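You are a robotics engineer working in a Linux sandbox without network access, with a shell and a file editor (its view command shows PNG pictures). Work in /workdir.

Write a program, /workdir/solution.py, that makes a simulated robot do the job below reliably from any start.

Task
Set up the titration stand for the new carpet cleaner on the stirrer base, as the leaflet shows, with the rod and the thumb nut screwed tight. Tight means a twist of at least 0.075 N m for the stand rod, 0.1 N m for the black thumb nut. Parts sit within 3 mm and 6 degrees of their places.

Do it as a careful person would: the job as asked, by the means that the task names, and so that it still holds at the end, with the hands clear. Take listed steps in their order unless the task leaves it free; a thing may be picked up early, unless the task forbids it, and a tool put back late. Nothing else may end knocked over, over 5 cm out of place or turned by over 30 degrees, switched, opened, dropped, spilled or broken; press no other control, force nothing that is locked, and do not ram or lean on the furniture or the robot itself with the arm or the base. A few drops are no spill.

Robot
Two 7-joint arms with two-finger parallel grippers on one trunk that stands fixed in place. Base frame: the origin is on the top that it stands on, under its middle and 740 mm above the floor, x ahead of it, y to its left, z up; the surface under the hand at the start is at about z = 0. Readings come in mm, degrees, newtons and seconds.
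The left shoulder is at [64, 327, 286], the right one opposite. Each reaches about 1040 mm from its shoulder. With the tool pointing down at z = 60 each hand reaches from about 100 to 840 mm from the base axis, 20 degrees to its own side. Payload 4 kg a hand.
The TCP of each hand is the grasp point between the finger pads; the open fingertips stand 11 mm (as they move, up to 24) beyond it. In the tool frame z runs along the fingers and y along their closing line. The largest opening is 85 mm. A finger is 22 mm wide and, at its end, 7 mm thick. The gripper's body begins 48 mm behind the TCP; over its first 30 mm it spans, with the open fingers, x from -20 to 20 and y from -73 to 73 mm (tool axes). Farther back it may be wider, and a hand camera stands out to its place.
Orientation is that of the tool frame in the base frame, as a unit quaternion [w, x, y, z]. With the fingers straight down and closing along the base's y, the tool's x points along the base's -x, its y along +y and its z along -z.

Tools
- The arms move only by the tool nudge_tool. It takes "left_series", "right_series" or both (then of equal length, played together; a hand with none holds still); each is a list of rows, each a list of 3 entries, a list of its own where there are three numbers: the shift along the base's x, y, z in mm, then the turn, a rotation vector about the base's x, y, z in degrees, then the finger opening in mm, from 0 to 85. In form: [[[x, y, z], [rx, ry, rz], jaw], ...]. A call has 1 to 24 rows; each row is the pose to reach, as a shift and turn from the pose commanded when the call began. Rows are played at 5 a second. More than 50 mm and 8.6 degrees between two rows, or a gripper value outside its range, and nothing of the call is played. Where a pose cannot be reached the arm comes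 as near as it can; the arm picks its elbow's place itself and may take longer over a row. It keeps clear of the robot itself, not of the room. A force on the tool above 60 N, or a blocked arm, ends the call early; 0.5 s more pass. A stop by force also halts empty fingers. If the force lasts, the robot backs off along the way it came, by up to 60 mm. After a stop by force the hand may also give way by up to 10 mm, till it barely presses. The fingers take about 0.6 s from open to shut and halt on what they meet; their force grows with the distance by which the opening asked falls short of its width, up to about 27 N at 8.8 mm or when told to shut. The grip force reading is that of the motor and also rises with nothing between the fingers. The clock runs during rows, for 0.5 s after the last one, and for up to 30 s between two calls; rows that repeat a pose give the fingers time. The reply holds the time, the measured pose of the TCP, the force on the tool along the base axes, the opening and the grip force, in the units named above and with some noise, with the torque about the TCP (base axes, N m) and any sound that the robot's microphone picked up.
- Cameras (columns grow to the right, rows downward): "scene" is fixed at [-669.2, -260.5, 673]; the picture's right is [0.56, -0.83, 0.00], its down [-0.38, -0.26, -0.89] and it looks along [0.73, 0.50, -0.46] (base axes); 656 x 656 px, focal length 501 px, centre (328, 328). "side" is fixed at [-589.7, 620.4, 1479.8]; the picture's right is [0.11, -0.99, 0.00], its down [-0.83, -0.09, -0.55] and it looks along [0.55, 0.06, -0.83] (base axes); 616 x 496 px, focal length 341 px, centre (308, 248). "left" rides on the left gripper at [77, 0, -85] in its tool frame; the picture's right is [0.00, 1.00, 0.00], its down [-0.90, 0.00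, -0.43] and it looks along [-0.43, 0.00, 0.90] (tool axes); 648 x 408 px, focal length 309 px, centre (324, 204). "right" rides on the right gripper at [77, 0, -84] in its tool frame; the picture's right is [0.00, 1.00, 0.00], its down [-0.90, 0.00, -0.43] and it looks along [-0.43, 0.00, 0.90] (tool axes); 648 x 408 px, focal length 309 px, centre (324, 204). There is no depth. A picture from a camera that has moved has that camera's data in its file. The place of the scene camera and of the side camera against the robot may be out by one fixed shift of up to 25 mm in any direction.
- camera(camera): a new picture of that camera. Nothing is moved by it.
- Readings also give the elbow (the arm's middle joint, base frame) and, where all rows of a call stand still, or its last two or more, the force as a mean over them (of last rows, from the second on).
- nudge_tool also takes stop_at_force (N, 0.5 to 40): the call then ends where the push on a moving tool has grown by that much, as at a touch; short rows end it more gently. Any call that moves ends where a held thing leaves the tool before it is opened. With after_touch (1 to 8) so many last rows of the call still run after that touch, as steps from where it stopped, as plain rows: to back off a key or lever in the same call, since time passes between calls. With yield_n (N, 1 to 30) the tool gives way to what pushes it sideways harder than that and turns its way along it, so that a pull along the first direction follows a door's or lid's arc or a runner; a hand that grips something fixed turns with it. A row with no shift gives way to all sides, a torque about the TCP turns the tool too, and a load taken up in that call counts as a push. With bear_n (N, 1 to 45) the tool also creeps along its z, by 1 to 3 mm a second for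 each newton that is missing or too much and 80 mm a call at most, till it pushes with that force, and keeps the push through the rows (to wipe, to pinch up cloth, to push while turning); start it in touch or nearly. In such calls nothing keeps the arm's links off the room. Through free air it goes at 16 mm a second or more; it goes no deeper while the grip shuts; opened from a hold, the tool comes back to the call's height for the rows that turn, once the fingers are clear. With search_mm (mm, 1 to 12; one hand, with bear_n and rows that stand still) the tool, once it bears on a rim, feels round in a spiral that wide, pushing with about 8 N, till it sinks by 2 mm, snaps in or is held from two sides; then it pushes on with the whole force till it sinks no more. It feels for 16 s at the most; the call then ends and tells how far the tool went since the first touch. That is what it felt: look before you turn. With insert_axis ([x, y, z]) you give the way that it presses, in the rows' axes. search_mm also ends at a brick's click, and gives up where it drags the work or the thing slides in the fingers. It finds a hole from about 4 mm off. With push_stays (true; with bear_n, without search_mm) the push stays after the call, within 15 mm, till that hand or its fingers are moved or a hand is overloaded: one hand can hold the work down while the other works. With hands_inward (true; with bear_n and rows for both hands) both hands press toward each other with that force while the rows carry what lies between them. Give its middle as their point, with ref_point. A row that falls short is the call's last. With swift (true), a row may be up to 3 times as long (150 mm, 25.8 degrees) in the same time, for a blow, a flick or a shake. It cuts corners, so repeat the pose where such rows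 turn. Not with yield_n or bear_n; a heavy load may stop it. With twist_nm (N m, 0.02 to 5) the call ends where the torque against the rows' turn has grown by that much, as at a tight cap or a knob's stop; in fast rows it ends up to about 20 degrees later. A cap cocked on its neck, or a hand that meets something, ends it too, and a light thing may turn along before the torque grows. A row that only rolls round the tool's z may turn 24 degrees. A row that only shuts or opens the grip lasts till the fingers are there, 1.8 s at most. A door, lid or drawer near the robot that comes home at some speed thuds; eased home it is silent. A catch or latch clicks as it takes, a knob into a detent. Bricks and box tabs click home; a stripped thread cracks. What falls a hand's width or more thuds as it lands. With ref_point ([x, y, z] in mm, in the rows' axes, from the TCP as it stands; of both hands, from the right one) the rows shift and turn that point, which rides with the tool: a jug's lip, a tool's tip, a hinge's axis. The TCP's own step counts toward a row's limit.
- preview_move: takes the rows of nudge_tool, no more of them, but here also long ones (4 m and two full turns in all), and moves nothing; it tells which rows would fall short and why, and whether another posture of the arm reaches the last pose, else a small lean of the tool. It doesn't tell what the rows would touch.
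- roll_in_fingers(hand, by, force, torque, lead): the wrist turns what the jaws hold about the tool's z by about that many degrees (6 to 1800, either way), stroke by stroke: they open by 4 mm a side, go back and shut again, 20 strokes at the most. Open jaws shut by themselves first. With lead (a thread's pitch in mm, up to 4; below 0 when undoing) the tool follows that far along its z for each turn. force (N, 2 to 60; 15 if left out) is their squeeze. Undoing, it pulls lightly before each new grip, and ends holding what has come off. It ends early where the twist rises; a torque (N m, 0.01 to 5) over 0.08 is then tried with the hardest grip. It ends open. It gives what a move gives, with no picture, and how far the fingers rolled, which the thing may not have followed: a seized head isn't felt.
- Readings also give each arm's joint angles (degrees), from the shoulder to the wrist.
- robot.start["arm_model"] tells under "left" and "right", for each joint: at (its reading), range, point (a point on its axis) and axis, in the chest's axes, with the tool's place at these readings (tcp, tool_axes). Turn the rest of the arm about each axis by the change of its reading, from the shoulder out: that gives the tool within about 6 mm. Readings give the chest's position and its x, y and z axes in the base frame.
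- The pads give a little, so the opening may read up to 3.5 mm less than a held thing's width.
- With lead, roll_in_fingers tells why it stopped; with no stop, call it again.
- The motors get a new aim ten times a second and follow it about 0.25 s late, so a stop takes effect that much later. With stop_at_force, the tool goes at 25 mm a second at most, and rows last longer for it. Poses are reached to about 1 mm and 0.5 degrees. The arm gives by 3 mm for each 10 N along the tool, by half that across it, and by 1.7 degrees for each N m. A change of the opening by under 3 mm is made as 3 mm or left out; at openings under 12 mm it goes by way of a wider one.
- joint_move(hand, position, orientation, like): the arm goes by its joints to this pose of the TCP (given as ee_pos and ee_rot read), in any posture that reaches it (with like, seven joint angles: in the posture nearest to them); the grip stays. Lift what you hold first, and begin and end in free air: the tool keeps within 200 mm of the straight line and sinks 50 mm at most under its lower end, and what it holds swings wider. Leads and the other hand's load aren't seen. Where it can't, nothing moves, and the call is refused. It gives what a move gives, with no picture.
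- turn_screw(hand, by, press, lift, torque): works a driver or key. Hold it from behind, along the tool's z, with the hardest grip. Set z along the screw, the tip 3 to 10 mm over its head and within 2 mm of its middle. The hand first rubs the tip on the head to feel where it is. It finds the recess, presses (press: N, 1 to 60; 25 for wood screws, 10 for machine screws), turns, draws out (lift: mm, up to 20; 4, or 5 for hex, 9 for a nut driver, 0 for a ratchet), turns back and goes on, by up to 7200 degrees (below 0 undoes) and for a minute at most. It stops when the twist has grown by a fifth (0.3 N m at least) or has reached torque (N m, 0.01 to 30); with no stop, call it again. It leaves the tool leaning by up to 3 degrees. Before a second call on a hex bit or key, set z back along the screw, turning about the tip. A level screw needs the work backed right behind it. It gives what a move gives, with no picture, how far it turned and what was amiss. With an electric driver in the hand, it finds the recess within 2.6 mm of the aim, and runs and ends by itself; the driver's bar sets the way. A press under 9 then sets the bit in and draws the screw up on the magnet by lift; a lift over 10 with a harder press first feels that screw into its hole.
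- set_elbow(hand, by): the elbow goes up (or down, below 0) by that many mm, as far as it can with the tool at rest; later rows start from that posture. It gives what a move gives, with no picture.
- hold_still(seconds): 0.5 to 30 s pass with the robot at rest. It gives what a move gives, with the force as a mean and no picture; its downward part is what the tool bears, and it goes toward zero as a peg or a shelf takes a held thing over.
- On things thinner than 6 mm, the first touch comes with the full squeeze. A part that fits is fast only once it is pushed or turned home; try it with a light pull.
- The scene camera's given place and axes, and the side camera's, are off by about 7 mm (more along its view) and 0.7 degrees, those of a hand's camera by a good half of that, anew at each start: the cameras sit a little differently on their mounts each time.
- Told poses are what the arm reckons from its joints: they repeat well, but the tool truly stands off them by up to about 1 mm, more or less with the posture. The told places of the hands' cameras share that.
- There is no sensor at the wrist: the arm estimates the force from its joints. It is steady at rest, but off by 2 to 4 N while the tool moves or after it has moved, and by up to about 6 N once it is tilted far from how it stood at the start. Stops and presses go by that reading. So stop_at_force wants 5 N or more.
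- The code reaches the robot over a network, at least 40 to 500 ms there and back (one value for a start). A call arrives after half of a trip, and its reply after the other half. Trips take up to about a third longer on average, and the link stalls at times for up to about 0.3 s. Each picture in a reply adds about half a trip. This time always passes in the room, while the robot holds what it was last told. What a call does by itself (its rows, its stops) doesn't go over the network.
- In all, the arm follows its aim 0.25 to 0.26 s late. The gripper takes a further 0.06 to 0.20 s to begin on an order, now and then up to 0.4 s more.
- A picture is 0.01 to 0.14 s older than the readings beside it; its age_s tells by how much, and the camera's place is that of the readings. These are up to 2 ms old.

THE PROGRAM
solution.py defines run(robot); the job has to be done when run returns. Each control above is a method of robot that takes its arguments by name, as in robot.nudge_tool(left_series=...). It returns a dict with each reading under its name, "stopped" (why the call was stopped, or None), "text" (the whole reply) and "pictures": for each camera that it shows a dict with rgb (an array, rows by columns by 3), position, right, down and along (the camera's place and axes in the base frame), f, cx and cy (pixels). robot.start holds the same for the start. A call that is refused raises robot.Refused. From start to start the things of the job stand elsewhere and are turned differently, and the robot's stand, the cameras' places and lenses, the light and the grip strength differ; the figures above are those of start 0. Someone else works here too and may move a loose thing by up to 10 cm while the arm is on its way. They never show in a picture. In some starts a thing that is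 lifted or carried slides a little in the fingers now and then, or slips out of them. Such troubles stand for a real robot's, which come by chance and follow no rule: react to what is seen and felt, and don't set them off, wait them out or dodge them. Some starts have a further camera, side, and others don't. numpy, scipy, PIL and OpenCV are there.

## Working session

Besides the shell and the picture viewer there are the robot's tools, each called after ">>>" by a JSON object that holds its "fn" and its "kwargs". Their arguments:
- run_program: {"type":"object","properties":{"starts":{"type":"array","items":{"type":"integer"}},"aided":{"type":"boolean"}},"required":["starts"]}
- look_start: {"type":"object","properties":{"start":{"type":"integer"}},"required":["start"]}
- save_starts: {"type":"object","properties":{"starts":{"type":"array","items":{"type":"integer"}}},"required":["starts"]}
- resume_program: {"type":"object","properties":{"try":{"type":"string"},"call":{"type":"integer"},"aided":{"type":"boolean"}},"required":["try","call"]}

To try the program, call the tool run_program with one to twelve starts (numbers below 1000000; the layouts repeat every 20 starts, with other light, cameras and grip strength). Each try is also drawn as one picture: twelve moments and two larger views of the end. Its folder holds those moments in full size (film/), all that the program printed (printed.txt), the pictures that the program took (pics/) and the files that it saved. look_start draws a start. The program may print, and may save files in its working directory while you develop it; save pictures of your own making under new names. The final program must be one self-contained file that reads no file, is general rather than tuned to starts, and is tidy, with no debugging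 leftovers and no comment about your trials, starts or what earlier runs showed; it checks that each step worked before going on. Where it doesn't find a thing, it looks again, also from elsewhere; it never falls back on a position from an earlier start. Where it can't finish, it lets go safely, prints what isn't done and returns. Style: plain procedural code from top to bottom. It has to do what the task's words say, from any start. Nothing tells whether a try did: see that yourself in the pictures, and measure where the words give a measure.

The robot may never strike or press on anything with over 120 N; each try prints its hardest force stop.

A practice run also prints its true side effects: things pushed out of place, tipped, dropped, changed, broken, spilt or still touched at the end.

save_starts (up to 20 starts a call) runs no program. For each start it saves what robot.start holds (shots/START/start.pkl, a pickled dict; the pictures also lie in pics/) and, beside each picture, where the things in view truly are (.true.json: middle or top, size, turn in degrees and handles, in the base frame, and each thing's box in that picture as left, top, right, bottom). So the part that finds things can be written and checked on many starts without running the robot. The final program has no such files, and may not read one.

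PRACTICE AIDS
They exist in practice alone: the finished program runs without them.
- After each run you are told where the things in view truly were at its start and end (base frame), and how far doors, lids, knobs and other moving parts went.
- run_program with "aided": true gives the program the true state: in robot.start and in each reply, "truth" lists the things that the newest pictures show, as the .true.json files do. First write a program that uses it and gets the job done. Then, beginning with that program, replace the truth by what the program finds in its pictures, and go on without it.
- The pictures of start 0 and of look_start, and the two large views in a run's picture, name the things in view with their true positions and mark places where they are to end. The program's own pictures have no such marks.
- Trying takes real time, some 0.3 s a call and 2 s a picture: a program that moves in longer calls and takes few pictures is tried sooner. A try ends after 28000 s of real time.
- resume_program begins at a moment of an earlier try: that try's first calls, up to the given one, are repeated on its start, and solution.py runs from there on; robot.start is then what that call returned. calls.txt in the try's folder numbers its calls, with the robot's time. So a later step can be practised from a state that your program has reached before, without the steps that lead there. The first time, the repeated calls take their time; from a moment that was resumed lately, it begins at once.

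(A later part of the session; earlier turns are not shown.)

```bash
cd /workdir; ls dev dev/src; cat dev/build.sh; wc -l dev/src/*; cat dev/src/10_shapes.py dev/src/20_kit.py
```

```text
dev:
aided_60.py
aided_70.py
aided_solution.py
build.sh
bundle.py
cal2.npy
cal2r.npy
data.py
fake.py
fitbase.py
fitparts.py
geo.py
m.png
mini.py
off.py
pv.py
rect.py
src
truth.py

dev/src:
10_shapes.py
20_kit.py
30_body.py
40_move.py
50_plan.py
55_looks.py
60_sight.py
65_search.py
#!/bin/sh
cat /workdir/dev/src/*.py > /workdir/solution.py; python3 -m py_compile /workdir/solution.py; wc -l /workdir/solution.py
  132 dev/src/10_shapes.py
   89 dev/src/20_kit.py
  121 dev/src/30_body.py
  199 dev/src/40_move.py
  104 dev/src/50_plan.py
   97 dev/src/55_looks.py
  148 dev/src/60_sight.py
   56 dev/src/65_search.py
  946 total
"""Set up the titration stand on the stirrer base, as the leaflet shows.

Lengths are in mm, angles in degrees, poses are 4 x 4 matrices in the robot's base frame.
A thing's own frame has its origin under its middle, with z up. The stand's frame has x to
the right and y to the back, as seen from the front of the stirrer base.
"""
import heapq

import cv2
import numpy as np
from scipy.spatial.transform import Rotation

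HANDS = ("left", "right")
UP = np.array([0.0, 0.0, 1.0])


class Trouble(Exception):
    """A step did not work out."""


# ---------------------------------------------------------------- poses and solids

def turn(axis, angle):
    """Pose (or poses) turned about axis 0, 1 or 2."""
    a = np.radians(angle)
    pose = np.zeros(np.shape(a) + (4, 4)) + np.eye(4)
    i, j = (axis + 1) % 3, (axis + 2) % 3
    pose[..., i, i] = pose[..., j, j] = np.cos(a)
    pose[..., j, i] = np.sin(a)
    pose[..., i, j] = -np.sin(a)
    return pose


def at(x=0.0, y=0.0, z=0.0, yaw=0.0):
    pose = turn(2, yaw)
    pose[:3, 3] = x, y, z
    return pose


def offset(change):
    """The pose for a shift and a rotation vector."""
    pose = at(*change[:3])
    pose[:3, :3] = cv2.Rodrigues(np.radians(np.array(change[3:6], float)))[0]
    return pose


def raised(pose, height):
    return at(z=height) @ pose


def apply(pose, points):
    return np.asarray(points, float) @ np.swapaxes(pose[..., :3, :3], -1, -2) + (
        pose[:3, 3] if pose.ndim == 2 else pose[..., None, :3, 3])


def heading(pose):
    return np.degrees(np.arctan2(pose[1, 0], pose[0, 0]))


def wrapped(angles):
    return (angles + 180) % 360 - 180


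def step_between(start, end):
    """The shift and the rotation vector that lead from one pose to another."""
    return end[:3, 3] - start[:3, 3], Rotation.from_matrix(end[:3, :3] @ start[:3, :3].T).as_rotvec(degrees=True)


def apart(one, another):
    """The distance and the angle between two poses."""
    return np.linalg.norm(step_between(one, another), axis=1)


def unit(vectors):
    return vectors / (np.linalg.norm(vectors, axis=-1, keepdims=True) + 1e-9)


def box(width, depth, bottom, top, x=0.0, y=0.0, corner=0.0, wall=0.0):
    """A solid: its centre's pose, half sizes, corner radius and, for a tube, wall thickness."""
    return at(x, y, (bottom + top) / 2), np.array([width, depth, top - bottom]) / 2, corner, wall


def cylinder(radius, bottom, top, x=0.0, y=0.0, wall=0.0):
    return box(2 * radius, 2 * radius, bottom, top, x, y, radius, wall)


def link(start, end, radius):
    """A cylinder between two points."""
    start, end = np.asarray(start, float), np.asarray(end, float)
    pose = at(*start)
    pose[:3, :3] = Rotation.align_vectors([unit(end - start)], [UP])[0].as_matrix()
    return placed(pose, [cylinder(radius, 0, np.linalg.norm(end - start))])[0]


def placed(pose, solids):
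    return [(pose @ solid[0],) + solid[1:] for solid in solids]


def distance(points, solids, limit=100.0):
    """Signed distance from each point to the nearest solid, up to the limit."""
    flat = points.reshape(-1, 3)
    nearest = np.full(len(flat), limit)
    low, high = flat.min(0) - limit, flat.max(0) + limit
    for pose, half, corner, wall in solids:
        reach = np.abs(pose[:3, :3]) @ half
        if np.any(pose[:3, 3] + reach < low) or np.any(pose[:3, 3] - reach > high):
            continue
        x, y, z = np.abs(pose[:3, :3].T @ (flat - pose[:3, 3]).T) - (half - [corner, corner, 0])[:, None]
        side = np.sqrt(np.maximum(x, 0) ** 2 + np.maximum(y, 0) ** 2) + np.minimum(np.maximum(x, y), 0) - corner
        if wall:
            side = np.abs(side + wall / 2) - wall / 2
        outside = np.sqrt(np.maximum(side, 0) ** 2 + np.maximum(z, 0) ** 2)
        np.minimum(nearest, outside + np.minimum(np.maximum(side, z), 0), out=nearest)
    return nearest.reshape(points.shape[:-1])


def clearance(poses, balls, solids):
    """Least gap between the solids and the balls (x, y, z, radius), for each pose of the balls."""
    return (distance(apply(poses, balls[:, :3]), solids) - balls[:, 3]).min(-1)


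def balls_of(solids):
    """Balls that roughly fill the solids."""
    balls = []
    for pose, half, _, _ in solids:
        radius = min(half.min(), 12.0)
        steps = [np.linspace(radius - h, h - radius, int(np.ceil((h - radius) / max(radius, 6))) + 1) for h in half]
        centres = apply(pose, np.stack(np.meshgrid(*steps), -1).reshape(-1, 3))
        balls.append(np.c_[centres, np.full(len(centres), radius)])
    return np.vstack(balls)


# ---------------------------------------------------------------- the kit

ROD_Y, RING_Y, BURETTE_Y = 70.35, -19.9, -1.7
CUP_X, CUP_Y = 58.0, -62.9
DECK = 45.0
RACK_TOP = 94.0
ROOM_BEHIND = 400.0

STAND = [box(160, 190, 0, DECK),
         cylinder(35, DECK, DECK + 13, y=RING_Y, wall=5),
         cylinder(17.1, DECK, DECK + 17, CUP_X, CUP_Y, wall=3),
         cylinder(17.1, DECK, DECK + 17, -CUP_X, CUP_Y, wall=3),
         cylinder(3, DECK, 151, y=29.1),
         cylinder(3, DECK, DECK + 13, y=ROD_Y),
         box(26, 14, 8, 36, 50, -102)]
RACK = [box(260, 40, 0, RACK_TOP), box(260, 60, 0, 6)]
LEAFLET = [box(420, 193, 0, 6, y=96.5)] + placed(turn(0, -27.0), [box(420, 120, 0, 297, y=60)])

# For each part, in the leaflet's order:
#   solids; width between the fingers; grips, as (y, z) in the part, the best first;
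#   closing: the directions in which the fingers may close, if not any;
#   seat: its place on the stand; on: the part that carries it, if not the stand itself;
#   same: the turns about its z that leave it looking the same, if not any;
#   slot: its place in the rack; screw: the torque, and how far over its seat the thread may take.
PARTS = {
    "stand rod": dict(
        solids=[cylinder(6, 0, 157), cylinder(3, 157, 182)], width=12, grips=[(0, 137)],
        seat=at(0, ROD_Y, DECK), slot=at(-100, 0, 6), screw=(0.11, 8.5)),
    "long red spacer": dict(
        solids=[cylinder(11.9, 0, 81.3)], width=23.5, grips=[(0, 68)], seat=at(0, ROD_Y, DECK)),
    "beaker": dict(
        solids=[cylinder(30, 0, 81, wall=2)], width=60, grips=[(0, 70)],
        closing=(0, 15, 30, 45, 135, 150, 165, 180, 195, 210, 225, 315, 330, 345), seat=at(0, RING_Y, DECK), same=(0,)),
    "stir bar": dict(
        solids=[box(29, 8, 0, 8, corner=4)], width=8, grips=[(0, 4)],
        closing=(0, 180), seat=at(0, RING_Y, DECK + 4), same=(0, 180)),
    "electrode head": dict(
        solids=[box(58.2, 135.3, 0, 20.3)], width=58, grips=[(26, 10), (12, 10), (0, 10), (-15, 10)],
        closing=(90, 270), seat=at(0, 18.75, 126), same=(0,)),
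    "temperature probe": dict(
        solids=[cylinder(2, 0, 82), cylinder(6.7, 82, 120.5), cylinder(3.6, 120.5, 128.7)], width=14, grips=[(0, 108)],
        seat=at(15.6, -28.8, 66), on="electrode head", slot=at(100, 0, 14)),
    "pH electrode": dict(
        solids=[cylinder(6, 0, 85), cylinder(8.6, 85, 123), cylinder(4.8, 123, 134)], width=17.6, grips=[(0, 112)],
        seat=at(-14.3, -28.3, 62), on="electrode head", slot=at(50, 0, 10)),
    "short black spacer": dict(
        solids=[cylinder(11.9, 0, 49)], width=23.5, grips=[(0, 36)], seat=at(0, ROD_Y, 146)),
    "burette": dict(
        solids=[cylinder(3, 0, 37), cylinder(7.4, 37, 55), cylinder(10.1, 77.7, 84.6), box(3.9, 12, 40, 49, y=12.3),
                cylinder(5.9, 55, 164)], width=12, grips=[(0, 146)],
        seat=at(0, BURETTE_Y, 110), on="electrode head", same=(0,), slot=at(-50, 0, 58)),
    "burette arm": dict(
        solids=[box(30, 102, 0, 12)], width=30, grips=[(0, 6), (14, 6), (-14, 6), (28, 6), (-28, 6)],
        closing=(90, 270), seat=at(0, 34.35, 195), same=(0, 180)),
    "thumb nut": dict(
        solids=[cylinder(14.9, 0, 20.2)], width=29.5, grips=[(0, 18)], seat=at(0, ROD_Y, 207), screw=(0.14, 13)),
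    "funnel": dict(
        solids=[cylinder(3, 0, 20), cylinder(11, 20, 39), cylinder(18.2, 38.6, 48.1)], width=36, grips=[(0, 44)],
        seat=at(0, BURETTE_Y, 254), on="electrode head", slot=at(0, 0, 74)),
    "yellow vial": dict(
        solids=[cylinder(12.5, 1, 46.7), cylinder(11.5, 52.7, 66)], width=25, grips=[(0, 48)],
        seat=at(CUP_X, CUP_Y, DECK)),
    "green vial": dict(
        solids=[cylinder(12.5, 1, 46.7), cylinder(11.5, 52.7, 66)], width=25, grips=[(0, 48)],
        seat=at(-CUP_X, CUP_Y, DECK)),
}
SHAPES = {"stand": STAND, "rack": RACK, "leaflet": LEAFLET, **{name: part["solids"] for name, part in PARTS.items()}}

# What the program knows at the moment.
world = {}      # name -> pose of each thing that has been found and is not in a hand
seated = []     # the parts that are on the stand
state = {}      # the robot, its last readings, and for each hand its aim, jaw, load and calibration


def height_of(name):
    return max(pose[2, 3] + half[2] for pose, half, _, _ in SHAPES[name])


def seat_of(name):
    carrier = PARTS[name].get("on")
    if carrier:
        return world[carrier] @ np.linalg.inv(PARTS[carrier]["seat"]) @ PARTS[name]["seat"]
    return world["stand"] @ PARTS[name]["seat"]


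def turned_like(name, pose, model):
    """Of the poses in which a part looks the same, the one that is turned most like the model."""
    yaw = heading(np.linalg.inv(pose) @ model)
    return pose @ turn(2, min(PARTS[name].get("same", [yaw]), key=lambda same: abs(wrapped(same - yaw))))
```

```bash
cd /workdir; cat dev/src/30_body.py dev/src/40_move.py
```

```text
# ---------------------------------------------------------------- the robot's body

SHOULDER = {"left": np.array([60.0, 330.0, 286.0]), "right": np.array([60.0, -330.0, 286.0])}
SIGNS = {"left": np.array([-1, 1, 1, 1, 1, 1, 1]), "right": np.array([1, 1, -1, 1, -1, 1, -1])}
UPPER_ARM, FOREARM, WRIST = 420.8, 314.4, 309.5
LOWEST = np.array([-175, -126, -175, 2, -175, -117, -175])
HIGHEST = np.array([175, 126, 175, 145, 175, 117, 175])
SWIVELS = np.array([0.0, -15, 15, -30, 30, -50, 50])
DOWN = turn(1, 180.0)

TABLE = [box(4000, 4000, -100, 0)]
TRUNK = [cylinder(51, 0, 56), cylinder(34, 56, 88), box(204, 58, 88, 108, x=-28), link([0, 0, 110], [-165, 0, 840], 20),
         cylinder(70, 820, 1200, x=-160)] + [cylinder(52, 0, 340, *SHOULDER[hand][:2]) for hand in HANDS]
PALM = np.array(
    [(x, y, -60, 12) for x in (-8, 8) for y in (-26, -9, 9, 26)]
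    + [(0, y, -84, 24) for y in (-30, 0, 30)]
    + [(0, 0, -z, 40) for z in (120, 150, 185, 225, 265)]
    + [(-45, y, -z, 14) for y in (-6, 6) for z in (96, 111)]
    + [(x, y, -z, 12) for x in (73, 90) for y in (-6, 6) for z in (94, 107)] + [(55, 0, -120, 18)]
    + [(x, y, -155, 18) for x in (42, 66) for y in (-29, 0, 29)], float)


def finger_reach(opening):
    """How far the fingertips stand beyond the TCP."""
    return np.sqrt(57.15 ** 2 - (opening / 2 - 5.5) ** 2) - 32.85


def fingers(opening):
    """Balls that fill both fingers with their linkages, in the tool's frame."""
    tip, inner = finger_reach(opening), opening / 2
    balls = [(x, inner + 3.5, tip - back, 3.5) for x in (-7.5, 0, 7.5) for back in (3.5, 10, 17)]
    balls += [(x, inner + 6, tip - back, 6) for x in (-6, 6) for back in (25, 34)]
    for share in np.linspace(0, 1, 4):
        y, z = (1 - share) * np.array([inner + 21, tip - 52]) + share * np.array([56 + opening / 12, -72])
        balls += [(-9, y, z, 10), (9, y, z, 10)]
    return np.vstack([balls, np.array(balls) * [1, -1, 1, 1]])


def forward(hand, joints):
    """Elbow, wrist and tool pose for joint angles (one set or many)."""
    angles = np.moveaxis(np.asarray(joints, float) * SIGNS[hand], -1, 0)
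    elbow = at(*SHOULDER[hand]) @ turn(2, angles[0]) @ turn(1, angles[1]) @ turn(2, angles[2]) @ at(z=UPPER_ARM)
    wrist = elbow @ turn(1, angles[3]) @ at(z=FOREARM)
    tool = wrist @ turn(2, angles[4]) @ turn(1, angles[5]) @ turn(2, angles[6]) @ at(z=WRIST, yaw=180)
    return elbow[..., :3, 3], wrist[..., :3, 3], tool


def zyz_angles(frames):
    first = np.arctan2(frames[..., 1, 2], frames[..., 0, 2])
    second = np.arccos(np.clip(frames[..., 2, 2], -1, 1))
    third = np.arctan2(frames[..., 2, 1], -frames[..., 2, 0])
    return np.degrees(np.stack([first, second, third], -1))


def postures(hand, poses, swivels=SWIVELS):
    """Joint angles for tool poses, for each swivel of the elbow away from straight up."""
    poses = poses[..., None, :, :]
    wrist = poses[..., :3, 3] - WRIST * poses[..., :3, 2] - SHOULDER[hand]
    span = np.linalg.norm(wrist, axis=-1, keepdims=True)
    along = wrist / span
    above = unit(UP - along * along[..., 2:])
    swivel = np.radians(swivels)[:, None] + 1e-4
    out = above * np.cos(swivel) + np.cross(along, above) * np.sin(swivel)
    cosine = np.clip((UPPER_ARM ** 2 + span ** 2 - FOREARM ** 2) / (2 * UPPER_ARM * span), -1, 1)
    upper = along * cosine + out * np.sqrt(1 - cosine ** 2)
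    lower = unit(wrist - UPPER_ARM * upper)
    hinge = np.cross(out, along)
    shoulder = zyz_angles(np.stack([np.cross(hinge, upper), hinge, upper], -1))
    shoulder = np.where(np.abs(shoulder[..., 2:]) > 90, wrapped(shoulder * [1, -1, 1] + 180 * np.array([1, 0, 1])), shoulder)
    bend = np.degrees(np.arccos(np.clip((upper * lower).sum(-1, keepdims=True), -1, 1)))
    forearm = np.stack([np.cross(hinge, lower), hinge, lower], -2)
    return np.concatenate([shoulder, bend, zyz_angles(forearm @ poses[..., :3, :3] * [-1, -1, 1])], -1) * SIGNS[hand]


def arm_gap(hand, joints, balls, solids):
    """Least gap from the arm's links to the solids, and from the hand to its own upper arm."""
    elbow, wrist, tool = forward(hand, joints)
    upper = SHOULDER[hand] + (elbow - SHOULDER[hand])[..., None, :] * np.linspace(0.45, 1, 5)[:, None]
    lower = elbow[..., None, :] + (wrist - elbow)[..., None, :] * np.linspace(0.2, 1, 5)[:, None]
    gap = distance(np.concatenate([upper, lower], -2), solids, 200.0).min(-1) - 58
    points = apply(tool, balls[:, :3]) - SHOULDER[hand]
    axis = unit(elbow - SHOULDER[hand])[..., None, :]
    points = points - axis * np.clip((points * axis).sum(-1, keepdims=True), 0, UPPER_ARM)
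    return np.minimum(gap, (np.linalg.norm(points, axis=-1) - balls[:, 3]).min(-1) - 55)


def posture_costs(hand, poses, solids):
    """How awkward each posture is: near a limit, elbow swung out, or close to something."""
    joints = postures(hand, poses)
    room = np.minimum(joints - LOWEST, HIGHEST - joints) - [5, 5, 5, 0, 5, 5, 12]
    room[..., 3] = np.minimum(joints[..., 3] - 18, 143 - joints[..., 3])
    cost = np.exp(-np.maximum(room, 0) / 7).sum(-1) * 2 + (SWIVELS / 35) ** 2 + (joints[..., 6] / 220) ** 2
    usable = room.min(-1) > 0
    if usable.any():
        gap = arm_gap(hand, joints[usable], PALM[::2], solids)
        cost[usable] += np.where(gap > 12, 3 * np.exp(-np.maximum(gap, 0) / 35), np.inf)
    return joints, np.where(usable, cost, np.inf)


def other(hand):
    return HANDS[hand == "left"]


def arm_solids(hand, joints):
    elbow, wrist, tool = forward(hand, joints)
    return [link(SHOULDER[hand], elbow + 45 * unit(elbow - SHOULDER[hand]), 58),
            link(elbow, wrist + 45 * unit(wrist - elbow), 55)] + placed(
        tool, [cylinder(50, -WRIST, -100), box(160, 150, -175, -45, x=22), box(44, 150, -45, 25)])


def obstacles(without=()):
    """The solids of the trunk, the wall and everything on the table."""
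    solids = list(TRUNK)
    if "stand" in world:
        solids += placed(world["stand"], [box(4000, 400, 0, 2000, y=ROOM_BEHIND + 200)])
    for name, pose in world.items():
        if name not in without:
            solids += placed(pose, SHAPES[name])
    return solids


# ---------------------------------------------------------------- moving

CLUTTER = 85.0      # no loose part stands higher than this


def measured(hand):
    readings = state["readings"]
    w, x, y, z = readings[hand + "_ee_rot"]
    pose = at(*(readings[hand + "_ee_pos"] + state[hand]["shift"]))
    pose[:3, :3] = Rotation.from_quat([x, y, z, w]).as_matrix()
    return pose


def joints_of(hand):
    return np.array(state["readings"][hand + "_joint angles"])


def opening_of(hand):
    return state["readings"][hand + "_opening"]


def check_arrival(hand, goal):
    off, askew = apart(measured(hand), goal)
    if state["readings"]["stopped"] or off > 4 or askew > 3:
        state[hand]["aim"] = measured(hand)
        note("  arrival", hand, off, askew, state["readings"]["stopped"], state["readings"]["text"][:400])  # dev
        raise Trouble(f"the {hand} hand did not get where it was sent")
    state[hand]["aim"] = goal


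def slide(hand, goal, jaw=None, step=40.0, hold=0, force=None):
    """Move in a straight line. With a force the move ends at a touch; tells whether it did."""
    arm = state[hand]
    arm["jaw"] = arm["jaw"] if jaw is None else float(jaw)
    shift, twist = step_between(arm["aim"], goal)
    count = int(np.ceil(max(np.linalg.norm(shift) / step, np.linalg.norm(twist) / 8.4, 1)))
    if count + hold > 24:
        part_way = arm["aim"] @ offset(np.r_[shift @ arm["aim"][:3, :3], twist @ arm["aim"][:3, :3]] * 20 / count)
        return slide(hand, part_way, step=step * 1.001, force=force) or slide(hand, goal, None, step, hold, force)
    shares = list(np.arange(1, count + 1) / count) + [1.0] * hold
    rows = [[(shift * share).tolist(), (twist * share).tolist(), arm["jaw"]] for share in shares]
    options = {} if force is None else {"stop_at_force": force}
    state["readings"] = state["robot"].nudge_tool(**{hand + "_series": rows}, **options)
    left = (goal[:3, 3] - measured(hand)[:3, 3]) @ unit(shift)
    if force is not None and (state["readings"]["stopped"] or left > 3):
        arm["aim"] = at(*(-left * unit(shift))) @ goal if state["readings"]["stopped"] else goal
        if apart(arm["aim"], measured(hand))[0] > 1.2 and state["readings"]["stopped"]:
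            arm["aim"] = measured(hand)
        return True
    check_arrival(hand, goal)
    return False


def rise(hand, height, step=25.0):
    slide(hand, raised(state[hand]["aim"], height), step=step)


def set_jaw(hand, opening, hold=1):
    slide(hand, state[hand]["aim"], jaw=opening, hold=hold)


def hand_balls(hand):
    """Balls that fill the hand and what it holds, in the tool's frame."""
    balls = [PALM, fingers(max(opening_of(hand), 0))]
    if state[hand]["load"]:
        name, pose = state[hand]["load"]
        balls.append(balls_of(placed(pose, SHAPES[name])))
    return np.vstack(balls)


def surroundings(hand):
    return obstacles() + arm_solids(other(hand), joints_of(other(hand)))


def is_free(hand, start, end, balls, solids, needs):
    """Whether the arm stays clear on the direct way between two postures.

    Near each end the gaps may be as small as they are there; they must grow with the distance.
    """
    corners = apply(forward(hand, np.linspace(start, end, 9))[2], [[0, 0, 100], [100, 0, -90]])
    length = np.linalg.norm(np.diff(corners, axis=0), axis=-1).max(-1).sum()
    joints = np.linspace(start, end, int(length / 14) + 2)
    gaps = gaps_at(hand, joints, balls, solids)
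    way = np.linspace(0, length, len(joints))[:, None] * 0.1
    return np.all(gaps >= np.minimum(needs[2], np.minimum(needs[0] + way, needs[1] + way[::-1]) - 3))


def gaps_at(hand, joints, balls, solids):
    """For each posture: the hand's gap to the solids, the arm's, and the hand's height over the clutter."""
    tools = forward(hand, joints)[2]
    lowest = (apply(tools, balls[:, :3])[..., 2] - balls[:, 3]).min(-1)
    return np.stack([clearance(tools, balls, solids), arm_gap(hand, joints, PALM[::2], solids),
                     lowest - state["clutter"]], -1)


def route(hand, target, margin):
    """Postures that lead to the target posture through free air, or None."""
    solids, balls = surroundings(hand), hand_balls(hand)
    nodes = np.array([joints_of(hand), target])
    wanted = np.array([margin, margin, 15.0])
    vias = []
    for joints in nodes:
        tool = forward(hand, joints)[2]
        inward = unit((SHOULDER[hand] - tool[:3, 3]) * [1, 1, 0])
        vias += [at(*(inward * back + UP * up)) @ tool for up, back in ((60, 0), (140, 0), (230, 0), (140, 120), (260, 120))]
        facing = at(*SHOULDER[hand][:2], 0, np.degrees(np.arctan2(-inward[1], -inward[0])))
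        roll = np.clip(joints[6] * SIGNS[hand][6], -150, 150)
        vias += [facing @ at(out, 0, up, 180) @ DOWN @ turn(2, roll) for out, up in ((250, 440), (340, 510))]
    joints, costs = posture_costs(hand, np.array(vias), solids)
    vias = joints[np.arange(len(vias)), costs.argmin(-1)][np.isfinite(costs.min(-1))]
    if len(vias):
        nodes = np.vstack([nodes, vias[np.all(gaps_at(hand, vias, balls, solids) > 0.6 * wanted, axis=-1)]])
    gaps = gaps_at(hand, nodes, balls, solids)
    effort = np.linalg.norm((nodes[:, None] - nodes) * [1, 1, 0.6, 1, 0.4, 0.4, 0.3], axis=-1) + 20 * (1 - np.eye(len(nodes)))
    queue, reached = [(0.0, 0.0, [0])], set()
    while queue:
        _, spent, path = heapq.heappop(queue)
        here = path[-1]
        if here in reached or (here and not is_free(
                hand, nodes[path[-2]], nodes[here], balls, solids, (gaps[path[-2]], gaps[here], wanted))):
            continue
        if here == 1:
            return nodes[path]
        reached.add(here)
        for onward in set(range(len(nodes))) - reached:
            total = spent + effort[here, onward]
            heapq.heappush(queue, (total + effort[onward, 1], total, path + [onward]))
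    return None


def swing(hand, start, end, goal):
    """Go by the joints, in halves where the tool would stray far from the straight line."""
    points = forward(hand, np.linspace(start, end, 9))[2][:, :3, 3]
    stray = np.linalg.norm(points - np.linspace(points[0], points[-1], 9), axis=1).max()
    if stray > 130 or points[:, 2].min() < points[[0, -1], 2].min() - 25:
        middle = (start + end) / 2
        swing(hand, start, middle, forward(hand, middle)[2])
        swing(hand, middle, end, goal)
        return
    x, y, z, w = Rotation.from_matrix(goal[:3, :3]).as_quat().tolist()
    try:
        state["readings"] = state["robot"].joint_move(
            hand=hand, position=(goal[:3, 3] - state[hand]["shift"]).tolist(), orientation=[w, x, y, z], like=end.tolist())
    except state["robot"].Refused as refusal:
        raise Trouble(f"the {hand} arm cannot move there: {refusal}") from None
    check_arrival(hand, goal)


def travel(hand, goal, swivel=None):
    """Bring the tool to a pose through free air."""
    if swivel is None:
        joints, costs = posture_costs(hand, goal[None], surroundings(hand))
        if not np.isfinite(costs.min()):
            raise Trouble(f"a place is out of the {hand} hand's reach")
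        swivel = SWIVELS[costs.argmin()]
    for margin in (30.0, 18.0, 10.0):
        path = route(hand, postures(hand, goal, np.array([swivel]))[0], margin)
        if path is not None:
            break
    else:
        raise Trouble(f"the {hand} arm finds no free way")
    for i in range(1, len(path)):
        swing(hand, path[i - 1], path[i], goal if i == len(path) - 1 else forward(hand, path[i])[2])


def near_shoulder(hand, bearing, out, up, lean=0.0, roll=0.0):
    """A tool pose on a bearing from the shoulder; unrolled, the camera is on the far side."""
    return at(*SHOULDER[hand][:2], 0, bearing) @ at(out, 0, up) @ turn(1, -lean) @ turn(2, 180 + roll) @ DOWN


def bearing_to(hand, pose):
    x, y = pose[:2, 3] - SHOULDER[hand][:2]
    return np.degrees(np.arctan2(y, x))


def rest_pose(hand):
    """Where a hand waits: swung outward from the stand, as far as the wall allows."""
    outward = 1 if hand == "left" else -1
    for away in range(0, 140, 5):
        pose = near_shoulder(hand, bearing_to(hand, world["stand"]) + outward * away, 270, 400)
        if (np.linalg.inv(world["stand"]) @ pose)[1, 3] > ROOM_BEHIND - 150:
            break
    return pose


def park(hand):
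    pose = rest_pose(hand)
    if np.linalg.norm(measured(hand)[:3, 3] - pose[:3, 3]) > 30:
        travel(hand, pose, 0.0)


def draw_in(hand):
    """Lift the hand and bring it close to its shoulder."""
    rise(hand, max(0.0, 380 - state[hand]["aim"][2, 3]))
    close = state[hand]["aim"].copy()
    close[:3, 3] = near_shoulder(hand, bearing_to(hand, close), 250, 400)[:3, 3]
    slide(hand, close)
```

```bash
cd /workdir; cat dev/src/50_plan.py dev/src/55_looks.py
```

```text
# ---------------------------------------------------------------- choosing grips

TILTS = np.array([0.0, 12, -12, 24, -24, 36, -36, 48, -48, 60, -60])
YAWS = np.arange(0.0, 360, 15)
BAR_DROP = 40.0     # the fingers reach no deeper into the beaker


def grip_on(name, point, yaw, tilt, pose=np.eye(4)):
    """The tool's pose in a part's frame, drawn back far enough for the fingertips to clear the table."""
    tip = finger_reach(PARTS[name]["width"])
    grip = at(0, *point, yaw) @ turn(1, -tilt) @ DOWN @ at(z=12 - tip)
    lowest = apply(pose @ grip, [[-11, 0, tip], [11, 0, tip]])[:, 2].min()
    return np.linalg.inv(pose) @ raised(pose @ grip, max(0.0, 1.8 - lowest))


def free_height(name, pose, solids):
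    """How far a part must be over this pose to be clear of everything on its way up."""
    heights = np.arange(20.0, 320, 5)
    gaps = clearance(np.array([raised(pose, h) for h in heights]), balls_of(SHAPES[name]), solids)
    tight = np.nonzero(gaps < 6)[0]
    return max(40.0, heights[tight[-1]] + 16) if len(tight) else 40.0


def stroke_costs(name, poses, opening, height, solids, own):
    """For each hand, the cost of each tool pose with the straight way up from it, and the best swivel."""
    jaws = np.vstack([fingers(PARTS[name]["width"]), fingers(opening)])
    gap = np.minimum(clearance(poses, PALM, solids + TABLE + own), clearance(poses, jaws, solids))
    for level in np.arange(12, height + 12, 12):
        free = gap > 1.5
        if free.any():
            gap[free] = np.minimum(gap[free], clearance(raised(poses[free], level), np.vstack([PALM, jaws]), solids))
    free = gap > 1.5
    costs, swivels = {}, {}
    for hand in HANDS:
        costs[hand], swivels[hand] = np.full(gap.shape, np.inf), np.zeros(gap.shape)
        if free.any():
            around = solids + arm_solids(other(hand), postures(other(hand), rest_pose(other(hand)))[0])
            low_joints, low = posture_costs(hand, poses[free], around)
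            high_joints, high = posture_costs(hand, raised(poses[free], height), around)
            cost = np.where(np.abs(high_joints - low_joints)[..., 4:].max(-1) < 60, (low + high) / 2, np.inf)
            costs[hand][free] = cost.min(-1) + 10 * np.exp(-gap[free] / 4) + np.exp(-gap[free] / 15)
            swivels[hand][free] = SWIVELS[cost.argmin(-1)]
    return costs, swivels


def plan_move(name, goal, same, without=None):
    """Choose the hand and the grip with which a part goes from where it is to the goal, or give None."""
    part, start = PARTS[name], world[name]
    solids = obstacles(without=[name, without])
    yaws = np.array(part.get("closing", YAWS), float)
    turned = (yaws[None, :] - yaws[:, None]) % 360
    allowed = np.where(np.isin(turned, same), 0, np.inf) if same else 0
    top = apply(start, balls_of(part["solids"])[:, :3])[:, 2].max() + 12
    over_top = height_of(name) - part["grips"][0][1]
    grip_level = apply(start, [0, *part["grips"][0]])[2]
    above = max(top + 45, CLUTTER + 30) - grip_level
    lift = max(free_height(name, start, solids), above, CLUTTER + 15 - start[2, 3])
    hover = max(free_height(name, goal, solids), over_top + 45, CLUTTER + 15 - goal[2, 3])
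    leaning = (TILTS / (10 if name == "stir bar" else 24)) ** 2 + (TILTS != 0) * 0.5
    best = dict(cost=np.inf)
    for rank, point in enumerate(part["grips"]):
        grips = np.array([[grip_on(name, point, yaw, tilt, start) for yaw in yaws] for tilt in TILTS])
        puts = stroke_costs(name, goal @ grips, part["width"] + 8, hover, solids, placed(goal, part["solids"]))
        for spare, penalty in ((18, 1.5 * rank), (8, 1.5 * rank + 2)):
            if best["cost"] < penalty + 3:
                continue
            picks = stroke_costs(name, start @ grips, part["width"] + spare, lift, solids, placed(start, part["solids"]))
            for hand in HANDS:
                total = picks[0][hand][:, :, None] + puts[0][hand][:, None, :] + allowed + leaning[:, None, None] + penalty
                t, i, j = np.unravel_index(total.argmin(), total.shape)
                if total[t, i, j] < best["cost"]:
                    best = dict(cost=total[t, i, j], hand=hand, point=point, grip=grips[t, i], turn=turned[i, j],
                                opening=part["width"] + spare, low=top + 15 - grip_level, above=above, lift=lift,
                                hover=hover, swivels=(picks[1][hand][t, i], puts[1][hand][t, j]))
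                    best["tilt"] = TILTS[t]  # dev
    return best if np.isfinite(best["cost"]) else None


def plan_to_seat(name, without=None):
    goal = raised(seat_of(name), BAR_DROP if name == "stir bar" else 0)
    return plan_move(name, goal, PARTS[name].get("same"), without)


def free_places(name):
    """Places on the table beside the stand with room all round, the roomiest first."""
    places = np.array([world["stand"] @ at(x, y) for x in range(-400, 251, 50) for y in range(-200, 151, 50)])
    room = np.minimum(distance(places[:, :3, 3] + 30 * UP, obstacles(without=[name]), 130.0),
                      distance(places[:, :3, 3] + 150 * UP, obstacles(without=[name]), 130.0))
    far = np.linalg.norm(places[:, :2, 3] - world["stand"][:2, 3], axis=1)
    return places[np.argsort(far / 12 - room)[:6]]


def plan_making_way(name):
    """With no grip that leads to the seat: a move of the part itself, or of a neighbour, to a free place."""
    loose = [thing for thing in PARTS if thing in world and thing not in seated and "slot" not in PARTS[thing]]
    for mover in sorted(loose, key=lambda thing: apart(world[thing], world[name])[0])[:4]:
        if mover == name or plan_to_seat(name, without=mover):
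            for place in free_places(mover):
                plan = plan_move(mover, place, None)
                if plan:
                    return mover, plan, place
    raise Trouble(f"no grip on the {name} was found")


# ---------------------------------------------------------------- how the things look

def rim(solid, level=1):
    """The closed line round a solid's top (level 1) or bottom (level -1)."""
    pose, half, corner, _ = solid
    angles = np.radians(np.arange(2.5, 363, 5))
    out = np.c_[np.cos(angles), np.sin(angles)]
    return apply(pose, np.c_[np.sign(out) * (half[:2] - corner) + out * corner, np.full(len(out), level * half[2])])


def circle(radius, z, x=0.0, y=0.0):
    return rim(cylinder(radius, z, z, x, y))


def row(x, y, z, count=8):
    """Points on a line; each coordinate is one value or a pair for the two ends."""
    return np.stack([np.linspace(*np.resize(value, 2), count) for value in (x, y, z)], -1)


def beaker_rim(angles):
    radius = 29.9 + 4.7 * np.clip(1 - np.abs(angles) / 21, 0, 1)
    return np.c_[radius * np.cos(np.radians(angles)), radius * np.sin(np.radians(angles)), np.full(len(angles), 80.3)]


# Brightness, red over green and blue over green (logarithms, against the table's), and how far each may stray.
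COLOURS = {
    "table": ((0, 0, 0), (0.6, 0.1, 0.08)),
    "white": ((0.85, 0.18, 0.07), (0.35, 0.14, 0.18)),
    "grey": ((0.35, 0.16, 0.13), (0.3, 0.1, 0.1)),
    "dark": ((-0.65, 0.19, 0.11), (0.65, 0.11, 0.12)),
    "red": ((-0.1, 0.95, -0.07), (0.7, 0.42, 0.3)),
    "orange": ((0, 0.75, -0.65), (0.7, 0.3, 0.35)),
    "yellow": ((0.4, 0.3, -0.85), (0.6, 0.25, 0.55)),
    "green": ((0.1, -0.62, -0.4), (0.7, 0.4, 0.28)),
    "blue": ((0, -0.19, 0.33), (0.7, 0.18, 0.17)),
    "navy": ((-0.3, 0.1, 0.65), (0.7, 0.2, 0.35)),
}


def vial_look(colour):
    return dict(spots=[(colour, 1, circle(7, 66)), (colour, -0.5, circle(17, 66))])


# For each thing: spots where a colour is expected (weight above 0) or ruled out (below 0), all points of
# a spot at one height; edges besides those of its solids; and solids, where it looks unlike its shape.
LOOKS = {
    "stand": dict(
        spots=[("white", 0.25, rim(box(140, 170, DECK, DECK, corner=70))), ("dark", 0.25, circle(32.3, 57, y=RING_Y)),
               ("yellow", 0.3, circle(15.3, 60, CUP_X, CUP_Y)), ("green", 0.3, circle(15.3, 60, -CUP_X, CUP_Y))],
        solids=[box(159.3, 189.1, 4.3, 44.1), cylinder(35, 46, 57, y=RING_Y, wall=5.4), cylinder(2.95, 46, 148.8, y=29.1),
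                cylinder(17.35, 46, 60.8, CUP_X, CUP_Y, wall=4.1), cylinder(17.35, 46, 60.8, -CUP_X, CUP_Y, wall=4.1)],
        lines=[circle(29.6, 57, y=RING_Y), circle(13.2, 60.8, CUP_X, CUP_Y), circle(13.2, 60.8, -CUP_X, CUP_Y)]),
    "rack": dict(
        spots=[("grey", 0.25, row((-120, 120), y, RACK_TOP, 16)) for y in (-15, 15)]
        + [("blue", 0.25, circle(12, 120)), ("navy", 0.2, circle(4, 115, 50)), ("orange", 0.2, circle(3, 115, 100))],
        solids=[box(260, 40, 86, RACK_TOP), RACK[1]]),
    "leaflet": dict(
        spots=[("white", 0.5, row((-205, 205), 11, 10)), ("white", -0.4, row((-205, 205), -4, 10))]
        + [("white", weight, row(x, (25, 45), 50)) for x, weight in ((-218, -0.2), (-202, 0.25), (202, 0.25), (218, -0.2))],
        solids=[], lines=list(apply(turn(0, -27.0), [row(-210, 0, (0, 297)), row(210, 0, (0, 297)), row((-210, 210), 0, 0)]))),
    "stand rod": dict(),
    "long red spacer": dict(
        spots=[("red", 0.7, circle(9.3, 81)), ("red", 0.3, circle(4, 40)), ("red", -0.5, circle(17, 81))],
        lines=[circle(6.6, 81.3)]),
    "beaker": dict(
        spots=[("glint", 1, circle(29.9, 80)), ("glint", 0.5, circle(26, 2)),
               ("glint", -0.6, circle(37, 80)), ("glint", -0.6, circle(23, 80))],
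        solids=[], lines=[beaker_rim(np.arange(-180, 181, 3.0)), circle(26.1, 2)]),
    "stir bar": dict(
        spots=[("white", 1, row((-11, 11), 0, 5)), ("white", -1, rim(box(42, 19, 5, 5, corner=9.5)))],
        solids=[], lines=[rim(box(30, 6.4, 5, 5, corner=3.2))]),
    "electrode head": dict(
        spots=[("white", 1, rim(box(50, 127, 20, 20))), ("white", -0.6, rim(box(70, 147, 20, 20))),
               ("white", -0.15, circle(3, 20, 0, 51.6)), ("white", -0.15, circle(7.5, 20, -14.3, -47))],
        lines=[circle(radius, 20.3, x, y) for radius, x, y in (
            (6.4, 0, 51.6), (3.3, 0, 10.5), (7.8, 0, -20.5), (10.1, -14.3, -47), (6.3, 15.6, -47.55))]),
    "temperature probe": dict(),
    "pH electrode": dict(),
    "short black spacer": dict(
        spots=[("dark", 0.7, circle(8, 49)), ("dark", 0.3, circle(6, 15)), ("dark", -0.7, circle(16.5, 49))],
        lines=[circle(6.6, 49)]),
    "burette": dict(),
    "burette arm": dict(
        spots=[("white", 1, rim(box(23, 95, 12, 12))), ("white", -0.6, rim(box(40, 112, 12, 12))),
               ("white", -0.2, circle(3, 12, 0, 36)), ("white", -0.2, circle(3, 12, 0, -36))],
        lines=[circle(7.35, 12, 0, 36), circle(7.35, 12, 0, -36)]),
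    "thumb nut": dict(
        spots=[("dark", 1, circle(11, 20)), ("dark", -0.8, circle(20, 20))],
        lines=[circle(3.5, 20.2)]),
    "funnel": dict(solids=[cylinder(18.2, 38.6, 48.1)], lines=[circle(16.5, 48.1)]),
    "yellow vial": vial_look("yellow"),
    "green vial": vial_look("green"),
}
MOUNT_FREEDOM = (3, 3, 5, 0.4, 0.4, 0.4)
FLAT = (8, 8, 0, 0, 0, 8)
```

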